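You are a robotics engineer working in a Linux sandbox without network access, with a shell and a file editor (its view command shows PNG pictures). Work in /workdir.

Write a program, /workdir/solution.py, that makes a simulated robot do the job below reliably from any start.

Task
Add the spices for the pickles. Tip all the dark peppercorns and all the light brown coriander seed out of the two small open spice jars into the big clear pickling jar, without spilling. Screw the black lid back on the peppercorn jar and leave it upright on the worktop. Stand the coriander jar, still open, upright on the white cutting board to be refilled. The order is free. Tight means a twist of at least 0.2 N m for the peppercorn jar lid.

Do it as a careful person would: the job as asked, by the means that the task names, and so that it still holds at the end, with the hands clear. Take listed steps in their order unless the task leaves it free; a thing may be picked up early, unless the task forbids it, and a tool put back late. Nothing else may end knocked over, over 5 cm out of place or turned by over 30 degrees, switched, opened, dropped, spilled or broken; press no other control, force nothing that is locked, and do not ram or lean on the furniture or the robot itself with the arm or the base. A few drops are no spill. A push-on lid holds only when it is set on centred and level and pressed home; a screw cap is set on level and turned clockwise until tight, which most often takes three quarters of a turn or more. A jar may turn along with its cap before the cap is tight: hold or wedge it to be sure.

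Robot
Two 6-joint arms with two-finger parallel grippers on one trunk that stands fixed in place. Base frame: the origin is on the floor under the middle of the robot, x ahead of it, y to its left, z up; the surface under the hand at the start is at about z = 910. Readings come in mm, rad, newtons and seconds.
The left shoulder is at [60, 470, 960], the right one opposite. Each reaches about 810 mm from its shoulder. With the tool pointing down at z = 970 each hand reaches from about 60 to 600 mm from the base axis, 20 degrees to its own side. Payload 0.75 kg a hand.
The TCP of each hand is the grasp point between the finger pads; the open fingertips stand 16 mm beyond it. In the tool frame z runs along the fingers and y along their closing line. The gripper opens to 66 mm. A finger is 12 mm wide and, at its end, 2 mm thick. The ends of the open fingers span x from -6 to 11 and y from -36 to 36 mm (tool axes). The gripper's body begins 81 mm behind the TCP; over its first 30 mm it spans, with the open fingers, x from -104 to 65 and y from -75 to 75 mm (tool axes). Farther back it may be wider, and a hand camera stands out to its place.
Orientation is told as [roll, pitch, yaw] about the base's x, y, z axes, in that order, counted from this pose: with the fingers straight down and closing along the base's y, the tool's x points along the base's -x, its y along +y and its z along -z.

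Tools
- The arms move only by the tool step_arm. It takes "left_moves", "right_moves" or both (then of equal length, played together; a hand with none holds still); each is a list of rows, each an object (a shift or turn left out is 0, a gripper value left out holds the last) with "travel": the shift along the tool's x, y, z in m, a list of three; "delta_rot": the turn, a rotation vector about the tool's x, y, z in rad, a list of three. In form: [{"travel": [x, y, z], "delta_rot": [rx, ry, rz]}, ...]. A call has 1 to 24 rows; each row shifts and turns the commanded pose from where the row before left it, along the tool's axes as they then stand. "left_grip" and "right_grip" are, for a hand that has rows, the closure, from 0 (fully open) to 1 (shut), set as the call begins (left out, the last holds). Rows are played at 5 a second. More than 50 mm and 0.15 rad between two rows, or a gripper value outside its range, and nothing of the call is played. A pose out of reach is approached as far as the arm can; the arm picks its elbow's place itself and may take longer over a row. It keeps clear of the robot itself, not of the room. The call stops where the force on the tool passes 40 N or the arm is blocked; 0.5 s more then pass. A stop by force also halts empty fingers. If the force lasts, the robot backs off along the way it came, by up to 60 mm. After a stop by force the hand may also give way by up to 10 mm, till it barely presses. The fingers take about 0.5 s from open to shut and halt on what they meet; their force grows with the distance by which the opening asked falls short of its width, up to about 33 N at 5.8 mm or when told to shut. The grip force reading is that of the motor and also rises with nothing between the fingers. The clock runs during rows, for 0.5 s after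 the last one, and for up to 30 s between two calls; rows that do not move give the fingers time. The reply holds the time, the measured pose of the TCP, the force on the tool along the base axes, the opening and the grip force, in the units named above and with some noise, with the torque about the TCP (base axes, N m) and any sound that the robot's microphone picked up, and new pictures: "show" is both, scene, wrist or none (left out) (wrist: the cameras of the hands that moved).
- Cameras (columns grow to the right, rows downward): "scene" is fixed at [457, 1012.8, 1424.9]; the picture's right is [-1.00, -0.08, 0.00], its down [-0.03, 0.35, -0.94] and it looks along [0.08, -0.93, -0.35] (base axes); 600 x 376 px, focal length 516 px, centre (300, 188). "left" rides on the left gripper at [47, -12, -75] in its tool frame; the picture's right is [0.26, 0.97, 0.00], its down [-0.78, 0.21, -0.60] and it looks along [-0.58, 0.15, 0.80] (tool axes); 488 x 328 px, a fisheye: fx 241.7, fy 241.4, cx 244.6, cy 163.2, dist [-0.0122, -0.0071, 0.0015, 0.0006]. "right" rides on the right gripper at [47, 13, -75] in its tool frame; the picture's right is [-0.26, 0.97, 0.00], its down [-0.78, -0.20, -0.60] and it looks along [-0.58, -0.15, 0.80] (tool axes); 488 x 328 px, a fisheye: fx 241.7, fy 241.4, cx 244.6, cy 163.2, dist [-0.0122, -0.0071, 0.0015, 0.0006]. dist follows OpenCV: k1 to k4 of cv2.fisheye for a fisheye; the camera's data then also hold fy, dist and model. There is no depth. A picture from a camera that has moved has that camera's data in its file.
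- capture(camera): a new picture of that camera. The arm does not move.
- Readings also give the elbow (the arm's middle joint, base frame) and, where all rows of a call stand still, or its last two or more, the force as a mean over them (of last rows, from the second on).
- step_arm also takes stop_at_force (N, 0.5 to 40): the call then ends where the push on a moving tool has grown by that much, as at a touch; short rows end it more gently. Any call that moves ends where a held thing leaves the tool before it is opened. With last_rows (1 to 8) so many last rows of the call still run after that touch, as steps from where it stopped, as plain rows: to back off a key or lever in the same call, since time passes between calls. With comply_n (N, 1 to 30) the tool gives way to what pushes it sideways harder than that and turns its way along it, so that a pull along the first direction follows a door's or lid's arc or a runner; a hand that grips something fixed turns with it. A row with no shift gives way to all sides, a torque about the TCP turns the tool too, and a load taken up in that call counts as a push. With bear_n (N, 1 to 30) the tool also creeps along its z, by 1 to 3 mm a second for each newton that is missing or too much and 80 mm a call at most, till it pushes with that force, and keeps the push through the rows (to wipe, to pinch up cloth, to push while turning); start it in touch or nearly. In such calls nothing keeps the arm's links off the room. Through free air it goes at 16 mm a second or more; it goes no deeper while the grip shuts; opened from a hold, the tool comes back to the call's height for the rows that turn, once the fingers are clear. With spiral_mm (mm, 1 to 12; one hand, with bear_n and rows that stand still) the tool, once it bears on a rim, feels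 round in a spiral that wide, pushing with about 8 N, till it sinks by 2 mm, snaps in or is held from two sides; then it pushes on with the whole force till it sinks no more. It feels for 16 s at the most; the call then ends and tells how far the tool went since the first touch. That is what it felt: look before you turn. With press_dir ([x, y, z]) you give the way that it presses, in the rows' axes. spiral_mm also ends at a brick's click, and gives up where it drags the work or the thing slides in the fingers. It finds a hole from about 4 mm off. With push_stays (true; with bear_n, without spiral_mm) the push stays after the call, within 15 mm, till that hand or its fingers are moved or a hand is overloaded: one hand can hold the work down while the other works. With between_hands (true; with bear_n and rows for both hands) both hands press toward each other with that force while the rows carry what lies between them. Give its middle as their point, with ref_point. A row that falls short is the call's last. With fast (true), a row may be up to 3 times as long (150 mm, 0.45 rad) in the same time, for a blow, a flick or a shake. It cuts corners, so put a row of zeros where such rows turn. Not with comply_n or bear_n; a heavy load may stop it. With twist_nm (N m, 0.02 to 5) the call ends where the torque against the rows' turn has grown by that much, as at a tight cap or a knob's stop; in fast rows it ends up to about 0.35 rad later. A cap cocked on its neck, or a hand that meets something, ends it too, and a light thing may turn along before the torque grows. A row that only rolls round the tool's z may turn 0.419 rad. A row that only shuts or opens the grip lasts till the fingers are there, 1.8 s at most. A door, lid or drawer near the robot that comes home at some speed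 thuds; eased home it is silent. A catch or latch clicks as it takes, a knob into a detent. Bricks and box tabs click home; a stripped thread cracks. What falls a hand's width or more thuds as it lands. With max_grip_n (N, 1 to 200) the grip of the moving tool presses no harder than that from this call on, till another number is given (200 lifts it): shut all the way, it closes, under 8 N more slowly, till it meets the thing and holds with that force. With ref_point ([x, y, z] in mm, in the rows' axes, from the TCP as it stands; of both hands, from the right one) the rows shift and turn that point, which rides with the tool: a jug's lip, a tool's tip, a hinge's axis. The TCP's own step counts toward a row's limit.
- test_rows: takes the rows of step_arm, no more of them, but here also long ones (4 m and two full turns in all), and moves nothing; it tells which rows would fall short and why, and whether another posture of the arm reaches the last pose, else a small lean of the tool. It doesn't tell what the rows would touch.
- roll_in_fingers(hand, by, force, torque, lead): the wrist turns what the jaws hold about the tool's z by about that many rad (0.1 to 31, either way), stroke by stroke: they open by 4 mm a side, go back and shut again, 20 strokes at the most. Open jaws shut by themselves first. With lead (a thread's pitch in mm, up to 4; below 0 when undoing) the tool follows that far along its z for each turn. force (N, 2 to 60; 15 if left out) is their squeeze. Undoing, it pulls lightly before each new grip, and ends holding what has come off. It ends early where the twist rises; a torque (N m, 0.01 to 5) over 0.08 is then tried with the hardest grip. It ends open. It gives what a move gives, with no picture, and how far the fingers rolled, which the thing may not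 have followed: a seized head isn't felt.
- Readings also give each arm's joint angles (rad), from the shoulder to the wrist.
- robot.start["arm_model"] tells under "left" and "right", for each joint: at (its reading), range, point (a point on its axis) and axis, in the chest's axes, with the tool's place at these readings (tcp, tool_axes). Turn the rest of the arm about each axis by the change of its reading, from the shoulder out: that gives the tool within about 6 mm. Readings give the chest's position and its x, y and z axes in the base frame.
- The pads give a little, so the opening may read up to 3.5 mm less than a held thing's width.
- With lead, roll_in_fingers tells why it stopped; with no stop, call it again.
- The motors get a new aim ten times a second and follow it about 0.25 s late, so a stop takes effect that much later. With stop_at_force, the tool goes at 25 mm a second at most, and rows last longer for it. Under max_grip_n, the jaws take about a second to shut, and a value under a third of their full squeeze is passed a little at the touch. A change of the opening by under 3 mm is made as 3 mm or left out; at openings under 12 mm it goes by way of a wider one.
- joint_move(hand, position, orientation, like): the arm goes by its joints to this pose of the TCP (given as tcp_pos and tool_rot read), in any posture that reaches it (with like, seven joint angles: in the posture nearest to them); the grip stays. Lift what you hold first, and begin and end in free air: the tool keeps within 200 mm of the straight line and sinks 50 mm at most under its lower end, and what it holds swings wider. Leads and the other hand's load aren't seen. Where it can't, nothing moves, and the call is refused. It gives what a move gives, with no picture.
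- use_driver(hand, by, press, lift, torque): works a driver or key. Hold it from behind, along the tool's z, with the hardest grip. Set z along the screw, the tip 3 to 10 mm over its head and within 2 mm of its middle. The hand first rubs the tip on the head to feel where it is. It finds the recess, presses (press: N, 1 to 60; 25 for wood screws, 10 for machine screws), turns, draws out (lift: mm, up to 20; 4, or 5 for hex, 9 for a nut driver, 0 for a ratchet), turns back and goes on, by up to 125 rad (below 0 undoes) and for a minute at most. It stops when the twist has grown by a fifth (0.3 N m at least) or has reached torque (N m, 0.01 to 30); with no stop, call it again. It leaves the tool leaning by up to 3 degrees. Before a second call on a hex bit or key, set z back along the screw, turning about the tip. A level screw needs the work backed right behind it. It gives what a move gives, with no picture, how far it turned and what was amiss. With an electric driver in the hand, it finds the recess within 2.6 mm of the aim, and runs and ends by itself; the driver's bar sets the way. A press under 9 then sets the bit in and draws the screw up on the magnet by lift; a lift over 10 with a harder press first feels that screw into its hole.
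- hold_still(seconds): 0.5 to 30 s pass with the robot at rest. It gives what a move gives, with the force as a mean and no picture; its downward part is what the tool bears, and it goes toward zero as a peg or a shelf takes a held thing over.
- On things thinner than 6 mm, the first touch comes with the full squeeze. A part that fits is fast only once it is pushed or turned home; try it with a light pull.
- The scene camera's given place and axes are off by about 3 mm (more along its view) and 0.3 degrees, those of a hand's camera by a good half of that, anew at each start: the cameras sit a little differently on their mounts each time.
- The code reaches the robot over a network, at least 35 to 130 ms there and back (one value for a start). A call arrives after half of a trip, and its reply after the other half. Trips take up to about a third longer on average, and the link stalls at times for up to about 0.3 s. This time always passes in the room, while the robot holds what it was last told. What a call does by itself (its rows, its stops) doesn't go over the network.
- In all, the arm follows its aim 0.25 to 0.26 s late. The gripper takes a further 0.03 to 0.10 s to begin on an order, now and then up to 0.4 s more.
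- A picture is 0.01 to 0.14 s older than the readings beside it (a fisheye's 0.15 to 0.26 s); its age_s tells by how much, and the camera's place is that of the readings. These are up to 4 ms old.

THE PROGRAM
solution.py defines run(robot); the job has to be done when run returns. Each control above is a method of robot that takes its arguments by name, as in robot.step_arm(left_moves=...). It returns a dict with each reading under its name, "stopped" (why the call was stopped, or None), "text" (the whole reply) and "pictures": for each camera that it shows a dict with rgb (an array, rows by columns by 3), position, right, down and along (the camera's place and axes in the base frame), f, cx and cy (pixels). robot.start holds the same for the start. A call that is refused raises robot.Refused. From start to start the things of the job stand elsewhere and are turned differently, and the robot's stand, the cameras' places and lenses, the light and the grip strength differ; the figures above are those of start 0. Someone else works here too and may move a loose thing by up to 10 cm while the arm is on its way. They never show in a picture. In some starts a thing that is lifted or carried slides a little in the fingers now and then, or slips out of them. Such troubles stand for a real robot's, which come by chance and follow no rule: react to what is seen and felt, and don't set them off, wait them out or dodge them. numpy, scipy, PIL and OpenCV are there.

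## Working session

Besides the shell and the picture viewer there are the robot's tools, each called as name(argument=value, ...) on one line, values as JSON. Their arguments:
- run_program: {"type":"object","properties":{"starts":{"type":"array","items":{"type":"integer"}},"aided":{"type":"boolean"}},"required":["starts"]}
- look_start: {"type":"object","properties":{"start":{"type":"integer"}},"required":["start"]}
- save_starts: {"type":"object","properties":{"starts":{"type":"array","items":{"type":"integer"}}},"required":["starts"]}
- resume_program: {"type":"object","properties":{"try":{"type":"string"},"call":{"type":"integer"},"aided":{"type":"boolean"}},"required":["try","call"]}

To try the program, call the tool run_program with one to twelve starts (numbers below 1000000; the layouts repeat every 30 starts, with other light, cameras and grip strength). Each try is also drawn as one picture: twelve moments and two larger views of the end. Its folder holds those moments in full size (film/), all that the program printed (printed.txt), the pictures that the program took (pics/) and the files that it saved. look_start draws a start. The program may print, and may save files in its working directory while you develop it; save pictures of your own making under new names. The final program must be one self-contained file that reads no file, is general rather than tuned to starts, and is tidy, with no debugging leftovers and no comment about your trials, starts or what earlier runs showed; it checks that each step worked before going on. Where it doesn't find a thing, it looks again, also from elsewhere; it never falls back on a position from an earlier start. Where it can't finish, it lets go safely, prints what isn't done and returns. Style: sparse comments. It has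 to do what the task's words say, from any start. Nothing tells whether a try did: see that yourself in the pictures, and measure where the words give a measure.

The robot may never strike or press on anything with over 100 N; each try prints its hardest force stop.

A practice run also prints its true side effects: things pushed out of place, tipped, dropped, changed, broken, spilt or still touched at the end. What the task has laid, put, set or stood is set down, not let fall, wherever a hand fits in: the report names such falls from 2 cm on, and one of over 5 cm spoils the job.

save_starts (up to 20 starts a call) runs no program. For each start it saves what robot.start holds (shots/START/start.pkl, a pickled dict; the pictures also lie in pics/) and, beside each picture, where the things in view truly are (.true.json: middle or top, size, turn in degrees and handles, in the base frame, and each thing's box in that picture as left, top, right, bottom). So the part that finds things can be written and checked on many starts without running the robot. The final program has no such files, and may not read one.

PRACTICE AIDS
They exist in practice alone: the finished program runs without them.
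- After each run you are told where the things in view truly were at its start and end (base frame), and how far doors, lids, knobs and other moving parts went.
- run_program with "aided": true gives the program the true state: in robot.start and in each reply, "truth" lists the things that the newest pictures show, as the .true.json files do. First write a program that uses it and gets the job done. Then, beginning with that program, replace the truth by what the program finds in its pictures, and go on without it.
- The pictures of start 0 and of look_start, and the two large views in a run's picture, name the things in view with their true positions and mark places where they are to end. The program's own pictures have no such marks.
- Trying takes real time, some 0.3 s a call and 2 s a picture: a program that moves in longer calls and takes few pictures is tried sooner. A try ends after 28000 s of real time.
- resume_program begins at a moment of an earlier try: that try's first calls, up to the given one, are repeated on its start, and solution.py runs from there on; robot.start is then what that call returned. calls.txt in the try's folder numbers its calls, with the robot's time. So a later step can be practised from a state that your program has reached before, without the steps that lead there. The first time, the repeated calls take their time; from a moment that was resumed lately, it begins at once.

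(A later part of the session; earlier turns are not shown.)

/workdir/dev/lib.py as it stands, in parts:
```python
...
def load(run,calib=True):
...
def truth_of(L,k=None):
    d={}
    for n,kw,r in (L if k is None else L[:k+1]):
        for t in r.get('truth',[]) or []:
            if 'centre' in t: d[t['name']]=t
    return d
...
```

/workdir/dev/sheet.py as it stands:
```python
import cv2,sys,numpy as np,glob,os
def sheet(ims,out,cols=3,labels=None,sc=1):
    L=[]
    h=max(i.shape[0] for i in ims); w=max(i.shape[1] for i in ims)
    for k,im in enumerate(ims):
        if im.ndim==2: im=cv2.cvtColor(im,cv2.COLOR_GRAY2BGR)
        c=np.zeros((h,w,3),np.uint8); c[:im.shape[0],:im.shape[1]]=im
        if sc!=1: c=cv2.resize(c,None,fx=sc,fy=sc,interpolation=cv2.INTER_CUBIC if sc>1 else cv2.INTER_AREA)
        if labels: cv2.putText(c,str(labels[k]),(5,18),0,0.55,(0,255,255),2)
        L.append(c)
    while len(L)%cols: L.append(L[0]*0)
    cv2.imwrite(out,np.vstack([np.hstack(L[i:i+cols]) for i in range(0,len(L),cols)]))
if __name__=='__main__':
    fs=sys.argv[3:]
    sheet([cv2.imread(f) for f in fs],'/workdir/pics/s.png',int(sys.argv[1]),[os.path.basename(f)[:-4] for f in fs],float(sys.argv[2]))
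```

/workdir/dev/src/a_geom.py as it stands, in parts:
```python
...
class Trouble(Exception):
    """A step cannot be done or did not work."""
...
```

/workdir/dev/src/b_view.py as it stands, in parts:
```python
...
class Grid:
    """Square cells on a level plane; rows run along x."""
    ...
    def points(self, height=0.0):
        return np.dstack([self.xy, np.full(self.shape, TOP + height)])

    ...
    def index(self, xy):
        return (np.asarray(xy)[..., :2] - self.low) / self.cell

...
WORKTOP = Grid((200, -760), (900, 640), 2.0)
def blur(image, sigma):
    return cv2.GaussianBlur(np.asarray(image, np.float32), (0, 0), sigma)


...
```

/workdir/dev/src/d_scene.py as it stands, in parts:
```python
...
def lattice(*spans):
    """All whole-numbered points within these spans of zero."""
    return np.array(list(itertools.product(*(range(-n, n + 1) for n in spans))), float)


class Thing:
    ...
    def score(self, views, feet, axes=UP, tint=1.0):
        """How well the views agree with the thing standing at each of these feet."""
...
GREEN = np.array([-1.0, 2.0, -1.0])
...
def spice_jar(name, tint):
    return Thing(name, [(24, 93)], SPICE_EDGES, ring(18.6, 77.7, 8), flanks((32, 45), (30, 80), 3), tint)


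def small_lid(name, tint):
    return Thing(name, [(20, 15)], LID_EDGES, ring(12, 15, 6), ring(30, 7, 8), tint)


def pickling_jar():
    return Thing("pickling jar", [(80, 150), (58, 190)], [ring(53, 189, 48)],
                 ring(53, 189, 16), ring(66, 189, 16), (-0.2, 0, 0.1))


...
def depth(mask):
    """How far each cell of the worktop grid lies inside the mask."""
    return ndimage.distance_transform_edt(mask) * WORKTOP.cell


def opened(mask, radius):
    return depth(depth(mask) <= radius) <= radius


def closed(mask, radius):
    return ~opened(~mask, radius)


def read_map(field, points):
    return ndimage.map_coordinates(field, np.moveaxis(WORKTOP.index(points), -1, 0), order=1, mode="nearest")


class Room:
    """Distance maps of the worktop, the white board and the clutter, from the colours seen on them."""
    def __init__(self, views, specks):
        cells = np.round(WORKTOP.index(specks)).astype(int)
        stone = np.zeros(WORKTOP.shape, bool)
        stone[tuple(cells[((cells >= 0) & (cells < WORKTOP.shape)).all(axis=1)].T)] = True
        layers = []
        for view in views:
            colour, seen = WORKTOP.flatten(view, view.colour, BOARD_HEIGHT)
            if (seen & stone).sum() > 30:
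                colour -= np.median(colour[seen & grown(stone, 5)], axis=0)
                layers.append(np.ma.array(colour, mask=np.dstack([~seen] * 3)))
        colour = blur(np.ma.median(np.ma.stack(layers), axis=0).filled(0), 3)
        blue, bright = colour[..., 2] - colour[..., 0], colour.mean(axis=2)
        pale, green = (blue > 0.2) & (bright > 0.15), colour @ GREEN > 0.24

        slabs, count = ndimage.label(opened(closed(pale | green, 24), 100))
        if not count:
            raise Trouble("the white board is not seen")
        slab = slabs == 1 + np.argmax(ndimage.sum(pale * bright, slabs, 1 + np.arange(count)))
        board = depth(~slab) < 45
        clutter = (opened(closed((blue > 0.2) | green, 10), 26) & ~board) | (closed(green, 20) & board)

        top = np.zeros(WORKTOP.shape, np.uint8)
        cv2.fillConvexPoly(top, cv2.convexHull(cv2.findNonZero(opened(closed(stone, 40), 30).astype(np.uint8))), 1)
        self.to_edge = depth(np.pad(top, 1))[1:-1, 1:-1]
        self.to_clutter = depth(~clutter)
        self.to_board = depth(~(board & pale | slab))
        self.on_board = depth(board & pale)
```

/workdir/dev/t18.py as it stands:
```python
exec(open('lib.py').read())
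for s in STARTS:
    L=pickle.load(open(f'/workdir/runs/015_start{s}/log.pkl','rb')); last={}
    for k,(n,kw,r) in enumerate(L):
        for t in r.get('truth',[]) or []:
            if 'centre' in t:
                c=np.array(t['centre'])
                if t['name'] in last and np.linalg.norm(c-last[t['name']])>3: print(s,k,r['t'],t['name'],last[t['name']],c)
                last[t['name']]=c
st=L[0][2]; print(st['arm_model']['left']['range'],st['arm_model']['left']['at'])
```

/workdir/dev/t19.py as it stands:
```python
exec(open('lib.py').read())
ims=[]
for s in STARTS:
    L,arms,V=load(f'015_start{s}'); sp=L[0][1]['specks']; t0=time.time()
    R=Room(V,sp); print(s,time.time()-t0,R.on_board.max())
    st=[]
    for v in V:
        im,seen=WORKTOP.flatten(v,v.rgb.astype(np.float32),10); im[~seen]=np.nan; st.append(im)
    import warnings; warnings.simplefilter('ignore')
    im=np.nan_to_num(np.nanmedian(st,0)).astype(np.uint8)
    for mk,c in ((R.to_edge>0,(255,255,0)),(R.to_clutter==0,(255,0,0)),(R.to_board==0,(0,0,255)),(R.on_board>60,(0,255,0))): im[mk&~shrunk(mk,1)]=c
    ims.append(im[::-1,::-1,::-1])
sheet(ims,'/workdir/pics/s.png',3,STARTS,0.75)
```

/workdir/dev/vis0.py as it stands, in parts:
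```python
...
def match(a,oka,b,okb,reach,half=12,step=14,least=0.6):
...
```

```bash
cd /workdir/dev; python3 t18.py | grep -v cucumber | head -20
```

```text
[[-3.05433, 3.05433], [-1.81514, 1.22173], [0.0, 0.0], [0.03491, 3.10669], [-3.05433, 3.05433], [-1.8326, 2.19911], [-3.05433, 3.05433]] [-0.00209, -0.33545, 0.0, 1.58371, 0.00087, 1.89997, -0.00367]
```

View /workdir/pics/s.png

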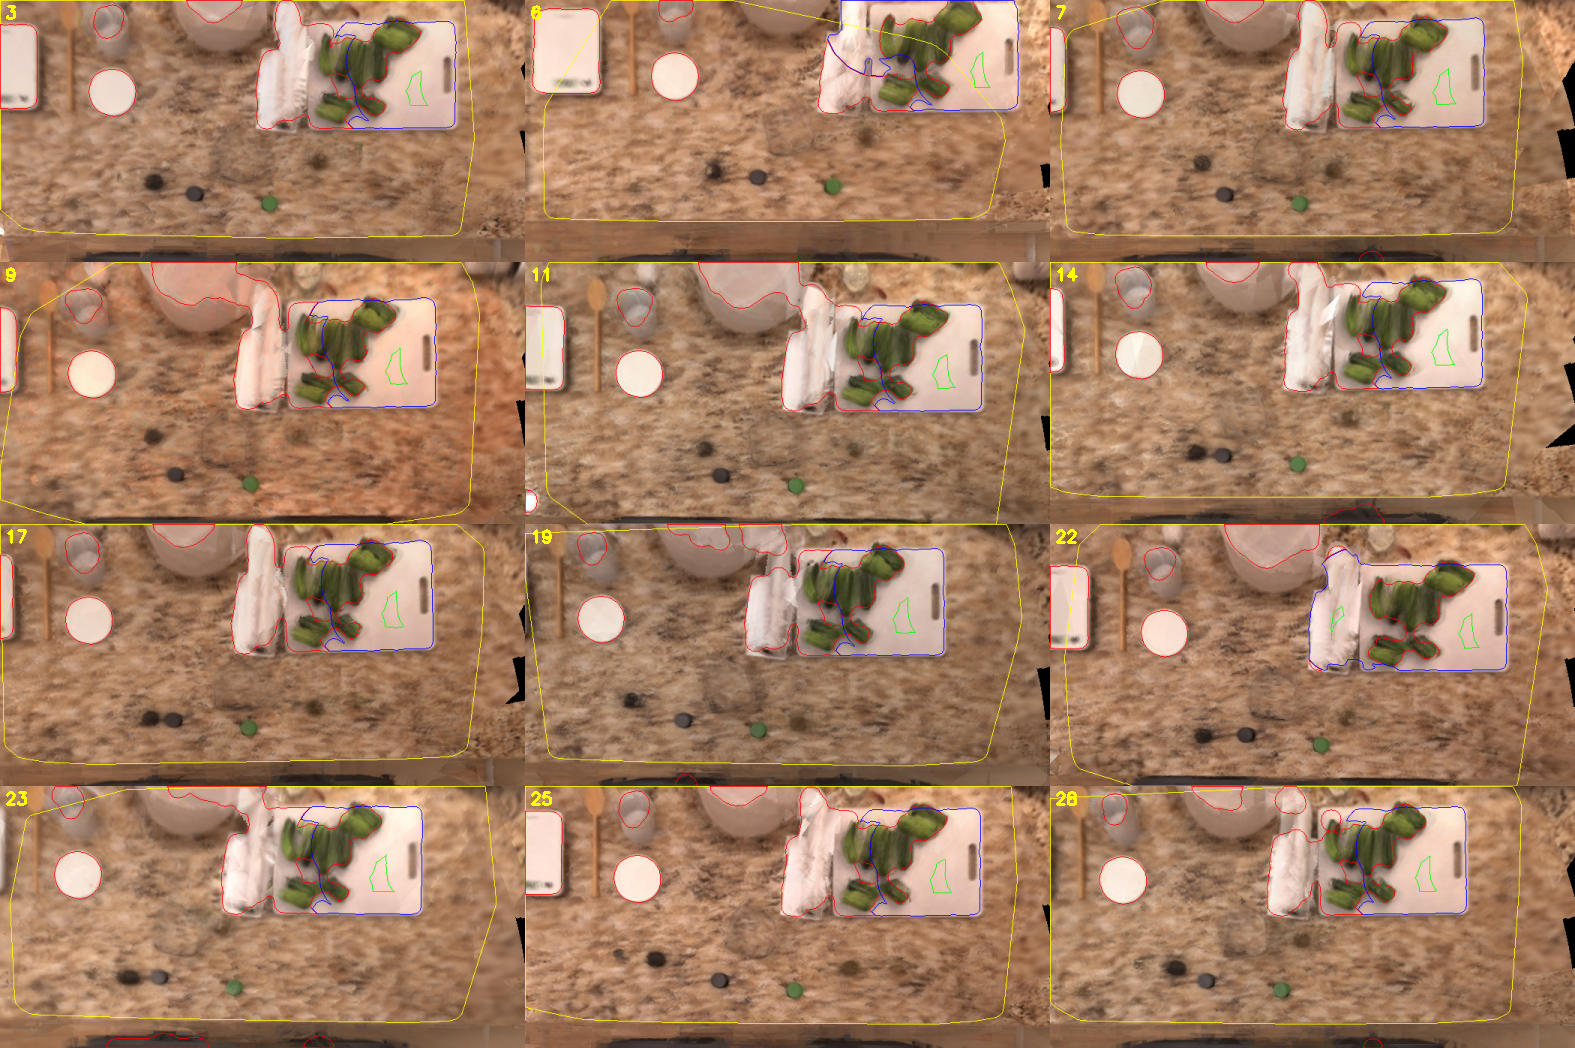

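```bash
cd /workdir/dev; python3 - <<'E'
s=open('src/d_scene.py').read()
i=s.index('        colour = blur(np.ma.median')
s=s[:i]+'''        colour = blur(np.ma.median(np.ma.stack(layers), axis=0).filled(0), 1.5)
        bluish, bright = colour[..., 2] - colour[..., 0] > 0.2, colour.mean(axis=2)
        green = colour @ GREEN > 0.24
        white = bluish & (bright > 0.15) & (bright > ndimage.maximum_filter(bright, 7) - 0.06)

        slab = opened(closed(bluish & (bright > 0.15) | green, 24), 100)
        room = depth(white) * slab
        if room.max() < 50:
            raise Trouble("no free part of a white board is seen")
        parts = ndimage.label(room > 35)[0]
        board = depth(parts != parts.flat[np.argmax(room)]) <= 45
        clutter = opened(closed(bluish | green, 10) & ~board, 26) | green & slab

        top = np.zeros(WORKTOP.shape, np.uint8)
        solid = opened(closed(stone | slab, 40), 30).astype(np.uint8)
        cv2.fillConvexPoly(top, cv2.convexHull(cv2.findNonZero(solid)), 1)
        self.to_edge = depth(np.pad(top, 1))[1:-1, 1:-1]
        self.to_clutter = depth(~clutter)
        self.to_board = depth(~board)
        self.on_board = depth(board)
        print(room.max(), (room * ~board).max())
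'''
open('src/d_scene.py','w').write(s)
E
sed -i 's/; print(s,time.time()-t0,R.on_board.max())//' t19.py; python3 t19.py | head -30
```

```text
72.11102550927978 42.7551166528639
80.0 69.33974329343886
71.80529228406496 42.0
100.43903623591775 72.47068372797375
106.6770828247567 88.09086218218096
72.44308110509934 40.19950248448356
73.348483283569 38.47076812334269
72.99315036357864 21.540659228538015
103.73041983911952 80.62257748298549
74.43117626371358 20.0
73.348483283569 42.04759208325728
73.53910524340094 32.0
```

View /workdir/pics/s.png

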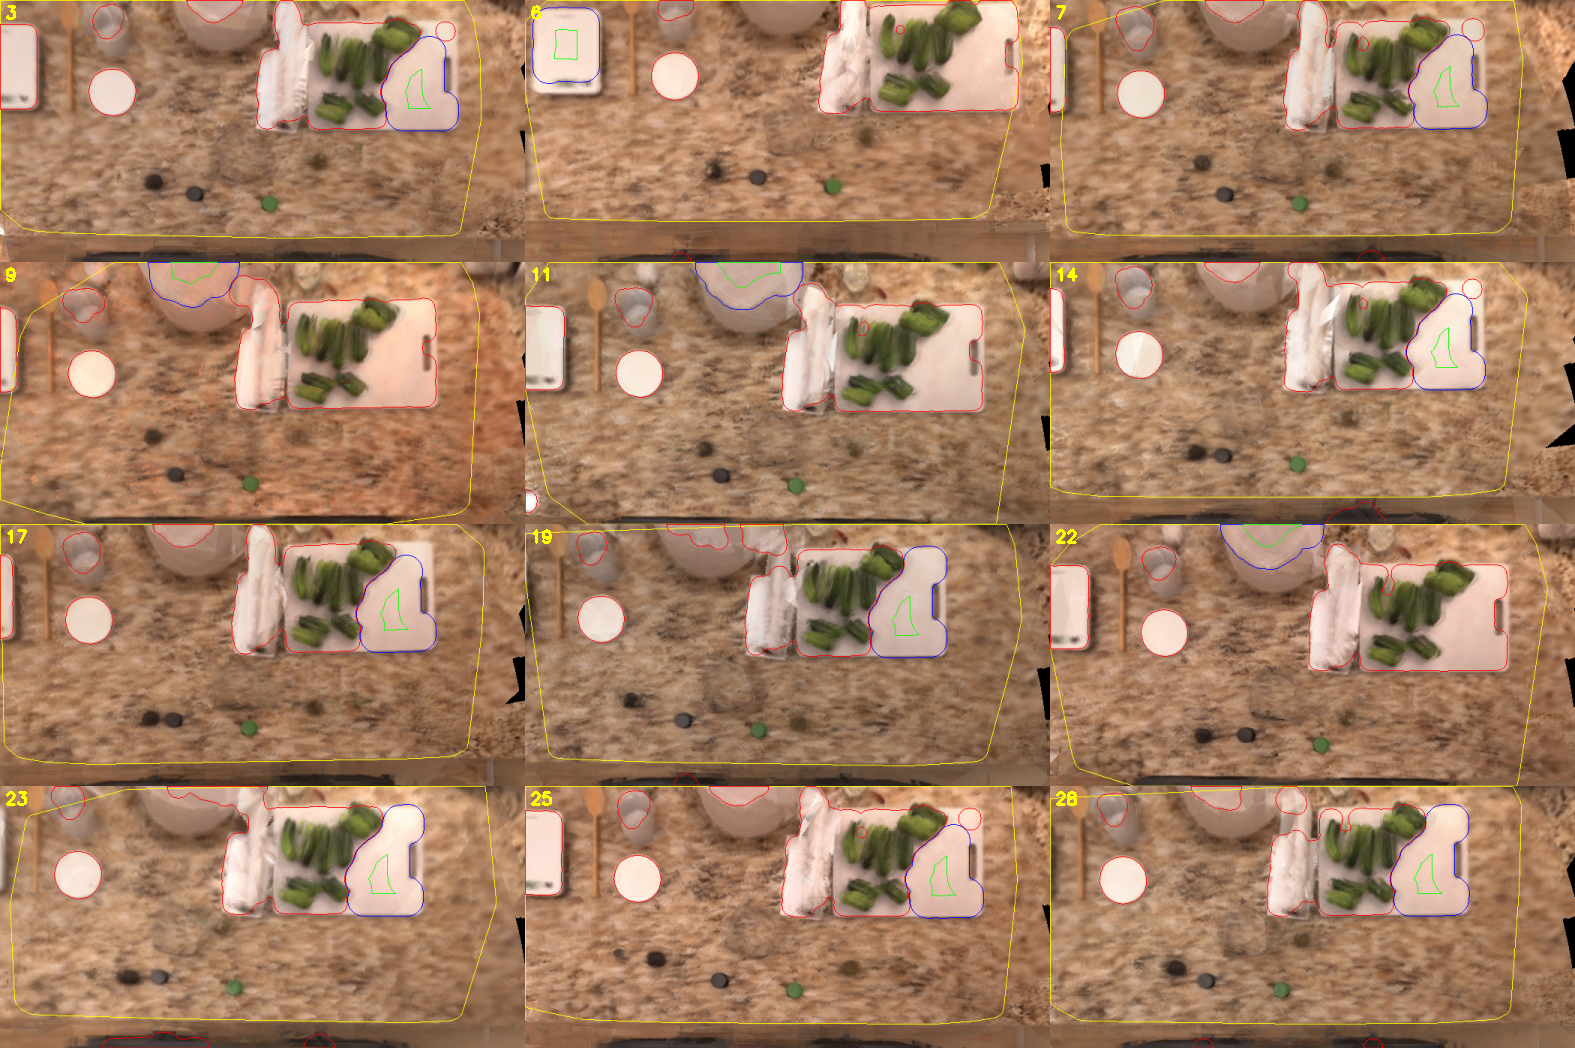

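```bash
cd /workdir/dev; python3 - <<'E'
s=open('src/d_scene.py').read()
s=s.replace('''        slab = opened(closed(bluish & (bright > 0.15) | green, 24), 100)
''','''        slab = largest(opened(closed(bluish & (bright > 0.15) | green, 24), 100))
''')
s=s.replace('''        parts = ndimage.label(room > 35)[0]
        board = depth(parts != parts.flat[np.argmax(room)]) <= 45
''','''        board = depth(~largest(room > 40)) <= 50
''')
s=s.replace("        print(room.max(), (room * ~board).max())\n","")
s=s.replace('''def read_map(''','''def largest(mask):
    parts = ndimage.label(mask)[0]
    return mask & (parts == np.argmax(np.bincount(parts.ravel(), mask.ravel())))


def read_map(''')
open('src/d_scene.py','w').write(s)
E
cat > t20.py <<'E'
exec(open('lib.py').read())
things={'pickling jar':pickling_jar(),'peppercorn jar lid':small_lid('l',(-.1,-.4,.35)),'coriander jar':spice_jar('c',GREEN),'peppercorn jar':spice_jar('p',(-.1,-.2,0.05)),'coriander jar lid':small_lid('g',GREEN*.6)}
G=Grid((220,-560),(700,560),4.0)
for s in sys.argv[1:]:
    L,arms,V=load(f'015_start{s}'); tr=truth_of(L); out=[]; t0=time.time(); R=Room(V,L[0][1]['specks'])
    bd=WORKTOP.xy[R.on_board>60]-np.array(tr['peppercorn jar lid']['centre'][:2]); print(s,'board',bd.min(0),bd.max(0),end=' ')
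    P=G.points().reshape(-1,3); P=P[(read_map(R.to_edge,P)>0)&(read_map(R.to_clutter,P)>10)&(read_map(R.to_board,P)>0)]
    for k,th in things.items():
        m=th.score(V,P); f=P[np.argmax(m)]; far=np.linalg.norm(P-f,axis=1)>40; sec=m[far].max()
        for st,sp in((1.5,(2,2,1)),(0.5,(2,2,2))):
            c=f+st*lattice(*sp); mm=th.score(V,c); f=c[np.argmax(mm)]
        P=P[np.linalg.norm(P-f,axis=1)>th.radius*0.7+22]
        out.append('%.2f/%.2f %s'%(mm.max(),sec,np.round(f-np.r_[tr[k]['centre'][:2],910]).astype(int)))
    print('%.0fs'%(time.time()-t0),'|'.join(out),flush=True)
E
(python3 t20.py 3 6 7 9 11 14 > /tmp/a & python3 t20.py 17 19 22 23 25 28 >/tmp/b; wait; cat /tmp/a /tmp/b) | head -20
```

```text
3 board [ 230. -630.] [ 334. -562.] 8s 0.22/0.05 [2 0 2]|0.42/0.24 [ 2  0 -1]|0.21/0.15 [0 0 0]|0.22/0.07 [2 1 0]|0.37/0.08 [ 0  0 -1]
6 board [ 228. -630.] [ 334. -566.] 8s 0.18/0.05 [-3 -2  2]|0.45/0.21 [-4 -2 -2]|0.20/0.14 [-5 -2  0]|0.21/0.08 [-4 -3  0]|0.34/0.08 [-4 -2  0]
7 board [ 234. -622.] [ 342. -554.] 7s 0.19/0.06 [1 4 2]|0.41/0.23 [ 0  4 -2]|0.27/0.17 [ 3  4 -2]|0.25/0.07 [0 4 0]|0.36/0.08 [ 0  4 -1]
9 board [ 236. -628.] [ 342. -556.] 8s 0.22/0.05 [2 0 2]|0.37/0.22 [ 2  0 -2]|0.25/0.15 [4 2 0]|0.23/0.08 [2 2 0]|0.33/0.08 [ 2  0 -1]
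11 board [ 224. -634.] [ 330. -564.] 8s 0.20/0.06 [-2 -4  2]|0.39/0.23 [ 0 -4 -1]|0.24/0.17 [-4 -6  0]|0.24/0.08 [ 0 -6  0]|0.36/0.08 [-3 -4 -1]
14 board [ 238. -618.] [ 344. -548.] 7s 0.21/0.06 [4 8 2]|0.39/0.22 [ 3  8 -1]|0.24/0.14 [4 8 0]|0.22/0.09 [4 8 0]|0.34/0.09 [ 4  8 -1]
17 board [ 236. -620.] [ 346. -546.] 8s 0.21/0.06 [-1  7  2]|0.37/0.23 [-4  6 -1]|0.21/0.17 [ 4  7 -2]|0.24/0.06 [-4  4  0]|0.38/0.09 [-1  6 -1]
19 board [ 222. -632.] [ 326. -560.] 8s 0.23/0.05 [-6 -4  2]|0.38/0.25 [-6 -4 -1]|0.27/0.15 [-6 -2  0]|0.21/0.09 [-4 -4  2]|0.36/0.09 [-6 -4  0]
22 board [ 232. -634.] [ 336. -564.] 8s 0.23/0.05 [ 6 -6  2]|0.42/0.25 [ 6 -4  0]|0.25/0.15 [ 4 -5 -1]|0.26/0.07 [ 7 -4  0]|0.36/0.09 [ 4 -4 -1]
23 board [ 232. -636.] [ 336. -564.] 7s 0.19/0.05 [10 -8  2]|0.34/0.22 [ 9 -6 -1]|0.18/0.14 [ 6 -8  0]|0.20/0.06 [10 -4  1]|0.31/0.08 [ 6 -6 -1]
25 board [ 226. -630.] [ 332. -560.] 8s 0.23/0.05 [ 0 -1  2]|0.45/0.25 [ 0  0 -1]|0.24/0.17 [-2  0  2]|0.22/0.06 [ 4 -1  0]|0.36/0.08 [-2  0 -1]
28 board [ 232. -626.] [ 338. -552.] 8s 0.22/0.04 [0 2 2]|0.39/0.21 [-2  2 -1]|0.24/0.14 [ 0  2 -1]|0.23/0.05 [-2  1  2]|0.35/0.08 [-1  2 -1]
```

```bash
cd /workdir/dev; python3 - <<'E'
import pickle,glob,re,collections
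c=collections.Counter()
for f in glob.glob('/workdir/runs/0*/log.pkl'):
    if '015' in f: continue
    for n,k,r in pickle.load(open(f,'rb')):
        for l in r.get('text','').split('\n'):
            if not re.match(r'(left|right)[_ ]|chest|t:|truth',l): c[re.sub(r'-?\d+\.?\d*','#',l)[:260]]+=1
        if r.get('stopped'): c['STOP '+re.sub(r'-?\d+\.?\d*','#',r['stopped'])[:200]]+=1
for l,n in c.most_common(25): print(n,l)
E
tail -25 ../runs/014_start0/dbg.txt | cut -c1-260
```

```text
43 stops so far: #, the hardest at # N
3 every row is in reach
3 stopped in row # (left hand): the force on the tool passed its limit at # N (the readings are from after the stop); the commanded pose is now the measured one
3 STOP stopped in row # (left hand): the force on the tool passed its limit at # N (the readings are from after the stop); the commanded pose is now the measured one
2 the left tool went since the first touch: [#, #, #]
2 stopped in row # (left hand): it sank and bears again, or is held from two sides; the commanded pose is now the measured one
2 STOP stopped in row # (left hand): it sank and bears again, or is held from two sides; the commanded pose is now the measured one
1 fingers rolled: #
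1 strokes: #
1 stopped: the jaws are shut, and hold nothing
1 STOP the jaws are shut, and hold nothing
0.08 0.73 -0.417
>> turn ["left joints allow a turn about the tool's z of: [2.967, -2.967]"]
turn 222 430.9 tcp [322.3 110.1 995.6] err [-0.  -0.1 -0.  -0.1 -0.1 -0.3] F [-1.7, 11.5, 11.2] M [0.03, 0.36, -0.07] 0.0 None None [([329.0, 79.0, 957.0], 47.0, 4), ([327.0, 77.0, 1000.0], 123.0, 4)]
   roll -0.19827376209433525
-0.04 0.24 -0.921
>> turn ["left joints allow a turn about the tool's z of: [2.443, -3.491]"]
turn 224 433.2 tcp [321.9 108.4 996. ] err [-0.  -0.1  0.1 -0.1 -0.  -0.1] F [-2.8, 14.0, 8.8] M [-0.27, 0.03, 0.02] 0.0 None None [([325.0, 81.0, 958.0], 50.0, 6), ([322.0, 78.0, 1000.0], 126.0, 6)]
   roll 28.047952804753116
-0.02 0.04 -1.419
>> turn ["left joints allow a turn about the tool's z of: [1.92, -4.014]"]
turn 226 435.5 tcp [325.8 109.9 996. ] err [ 0.  -0.   0.1  0.1 -0.  -0.2] F [-0.8, 11.5, 10.9] M [-0.09, -0.1, 0.07] 0.0 None None [([324.0, 82.0, 958.0], 51.0, 8), ([319.0, 78.0, 1000.0], 127.0, 8)]
   roll 56.37220639945142
0.09 0.31 -1.911
>> turn ["left joints allow a turn about the tool's z of: [1.571, -4.538]"]
turn 228 438.6 tcp [329.8 111.6 996.5] err [-0.  -0.2 -0.  -0.1 -0.1 -0.1] F [5.4, 9.8, 11.9] M [0.15, 0.36, 0.07] 0.0 None None [([320.0, 83.0, 959.0], 52.0, 10), ([314.0, 79.0, 1001.0], 127.0, 10)]
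   roll 84.98163761007467
0.14 0.29 -2.406
>> turn ["left joints allow a turn about the tool's z of: [1.047, -5.061]"]
turn 230 441.1 tcp [328.4 109.2 996.8] err [-0.3 -0.2  0.1 -0.  -0.   0. ] F [3.0, 10.7, 9.1] M [-0.44, -0.11, -0.07] 0.0 None None [([315.0, 86.0, 959.0], 56.0, 16), ([305.0, 79.0, 1000.0], 131.0, 16)]
   roll 114.38739513725768
-0.06 0.06 -2.918
>> roll ['fingers rolled: 0.0', 'strokes: 0', 'stopped: the jaws are shut, and hold nothing']
roll 232 443.9 tcp [326.7 108.8 997.1] err [-0.3 -0.2 -0.  -0.   0.1  0. ] F [4.3, 4.8, 9.8] M [-0.32, -0.11, -0.07] 0.0 None None [([314.0, 86.0, 959.0], 57.0, 17), ([303.0, 79.0, 1000.0], 131.0, 17)]
   roll 114.36698838385782
free 234 446.0 tcp [314.1  98.1 974.7] err [ 2.3 -0.5  1.3 -0.  -0.3 -0.2] F [-0.1, -1.3, 0.3] M [0.09, -0.17, -0.39] 65.7 None None [([297.0, 70.0, 957.0], 64.0, 45), ([275.0, 49.0, 987.0], 134.0, 45)]
```

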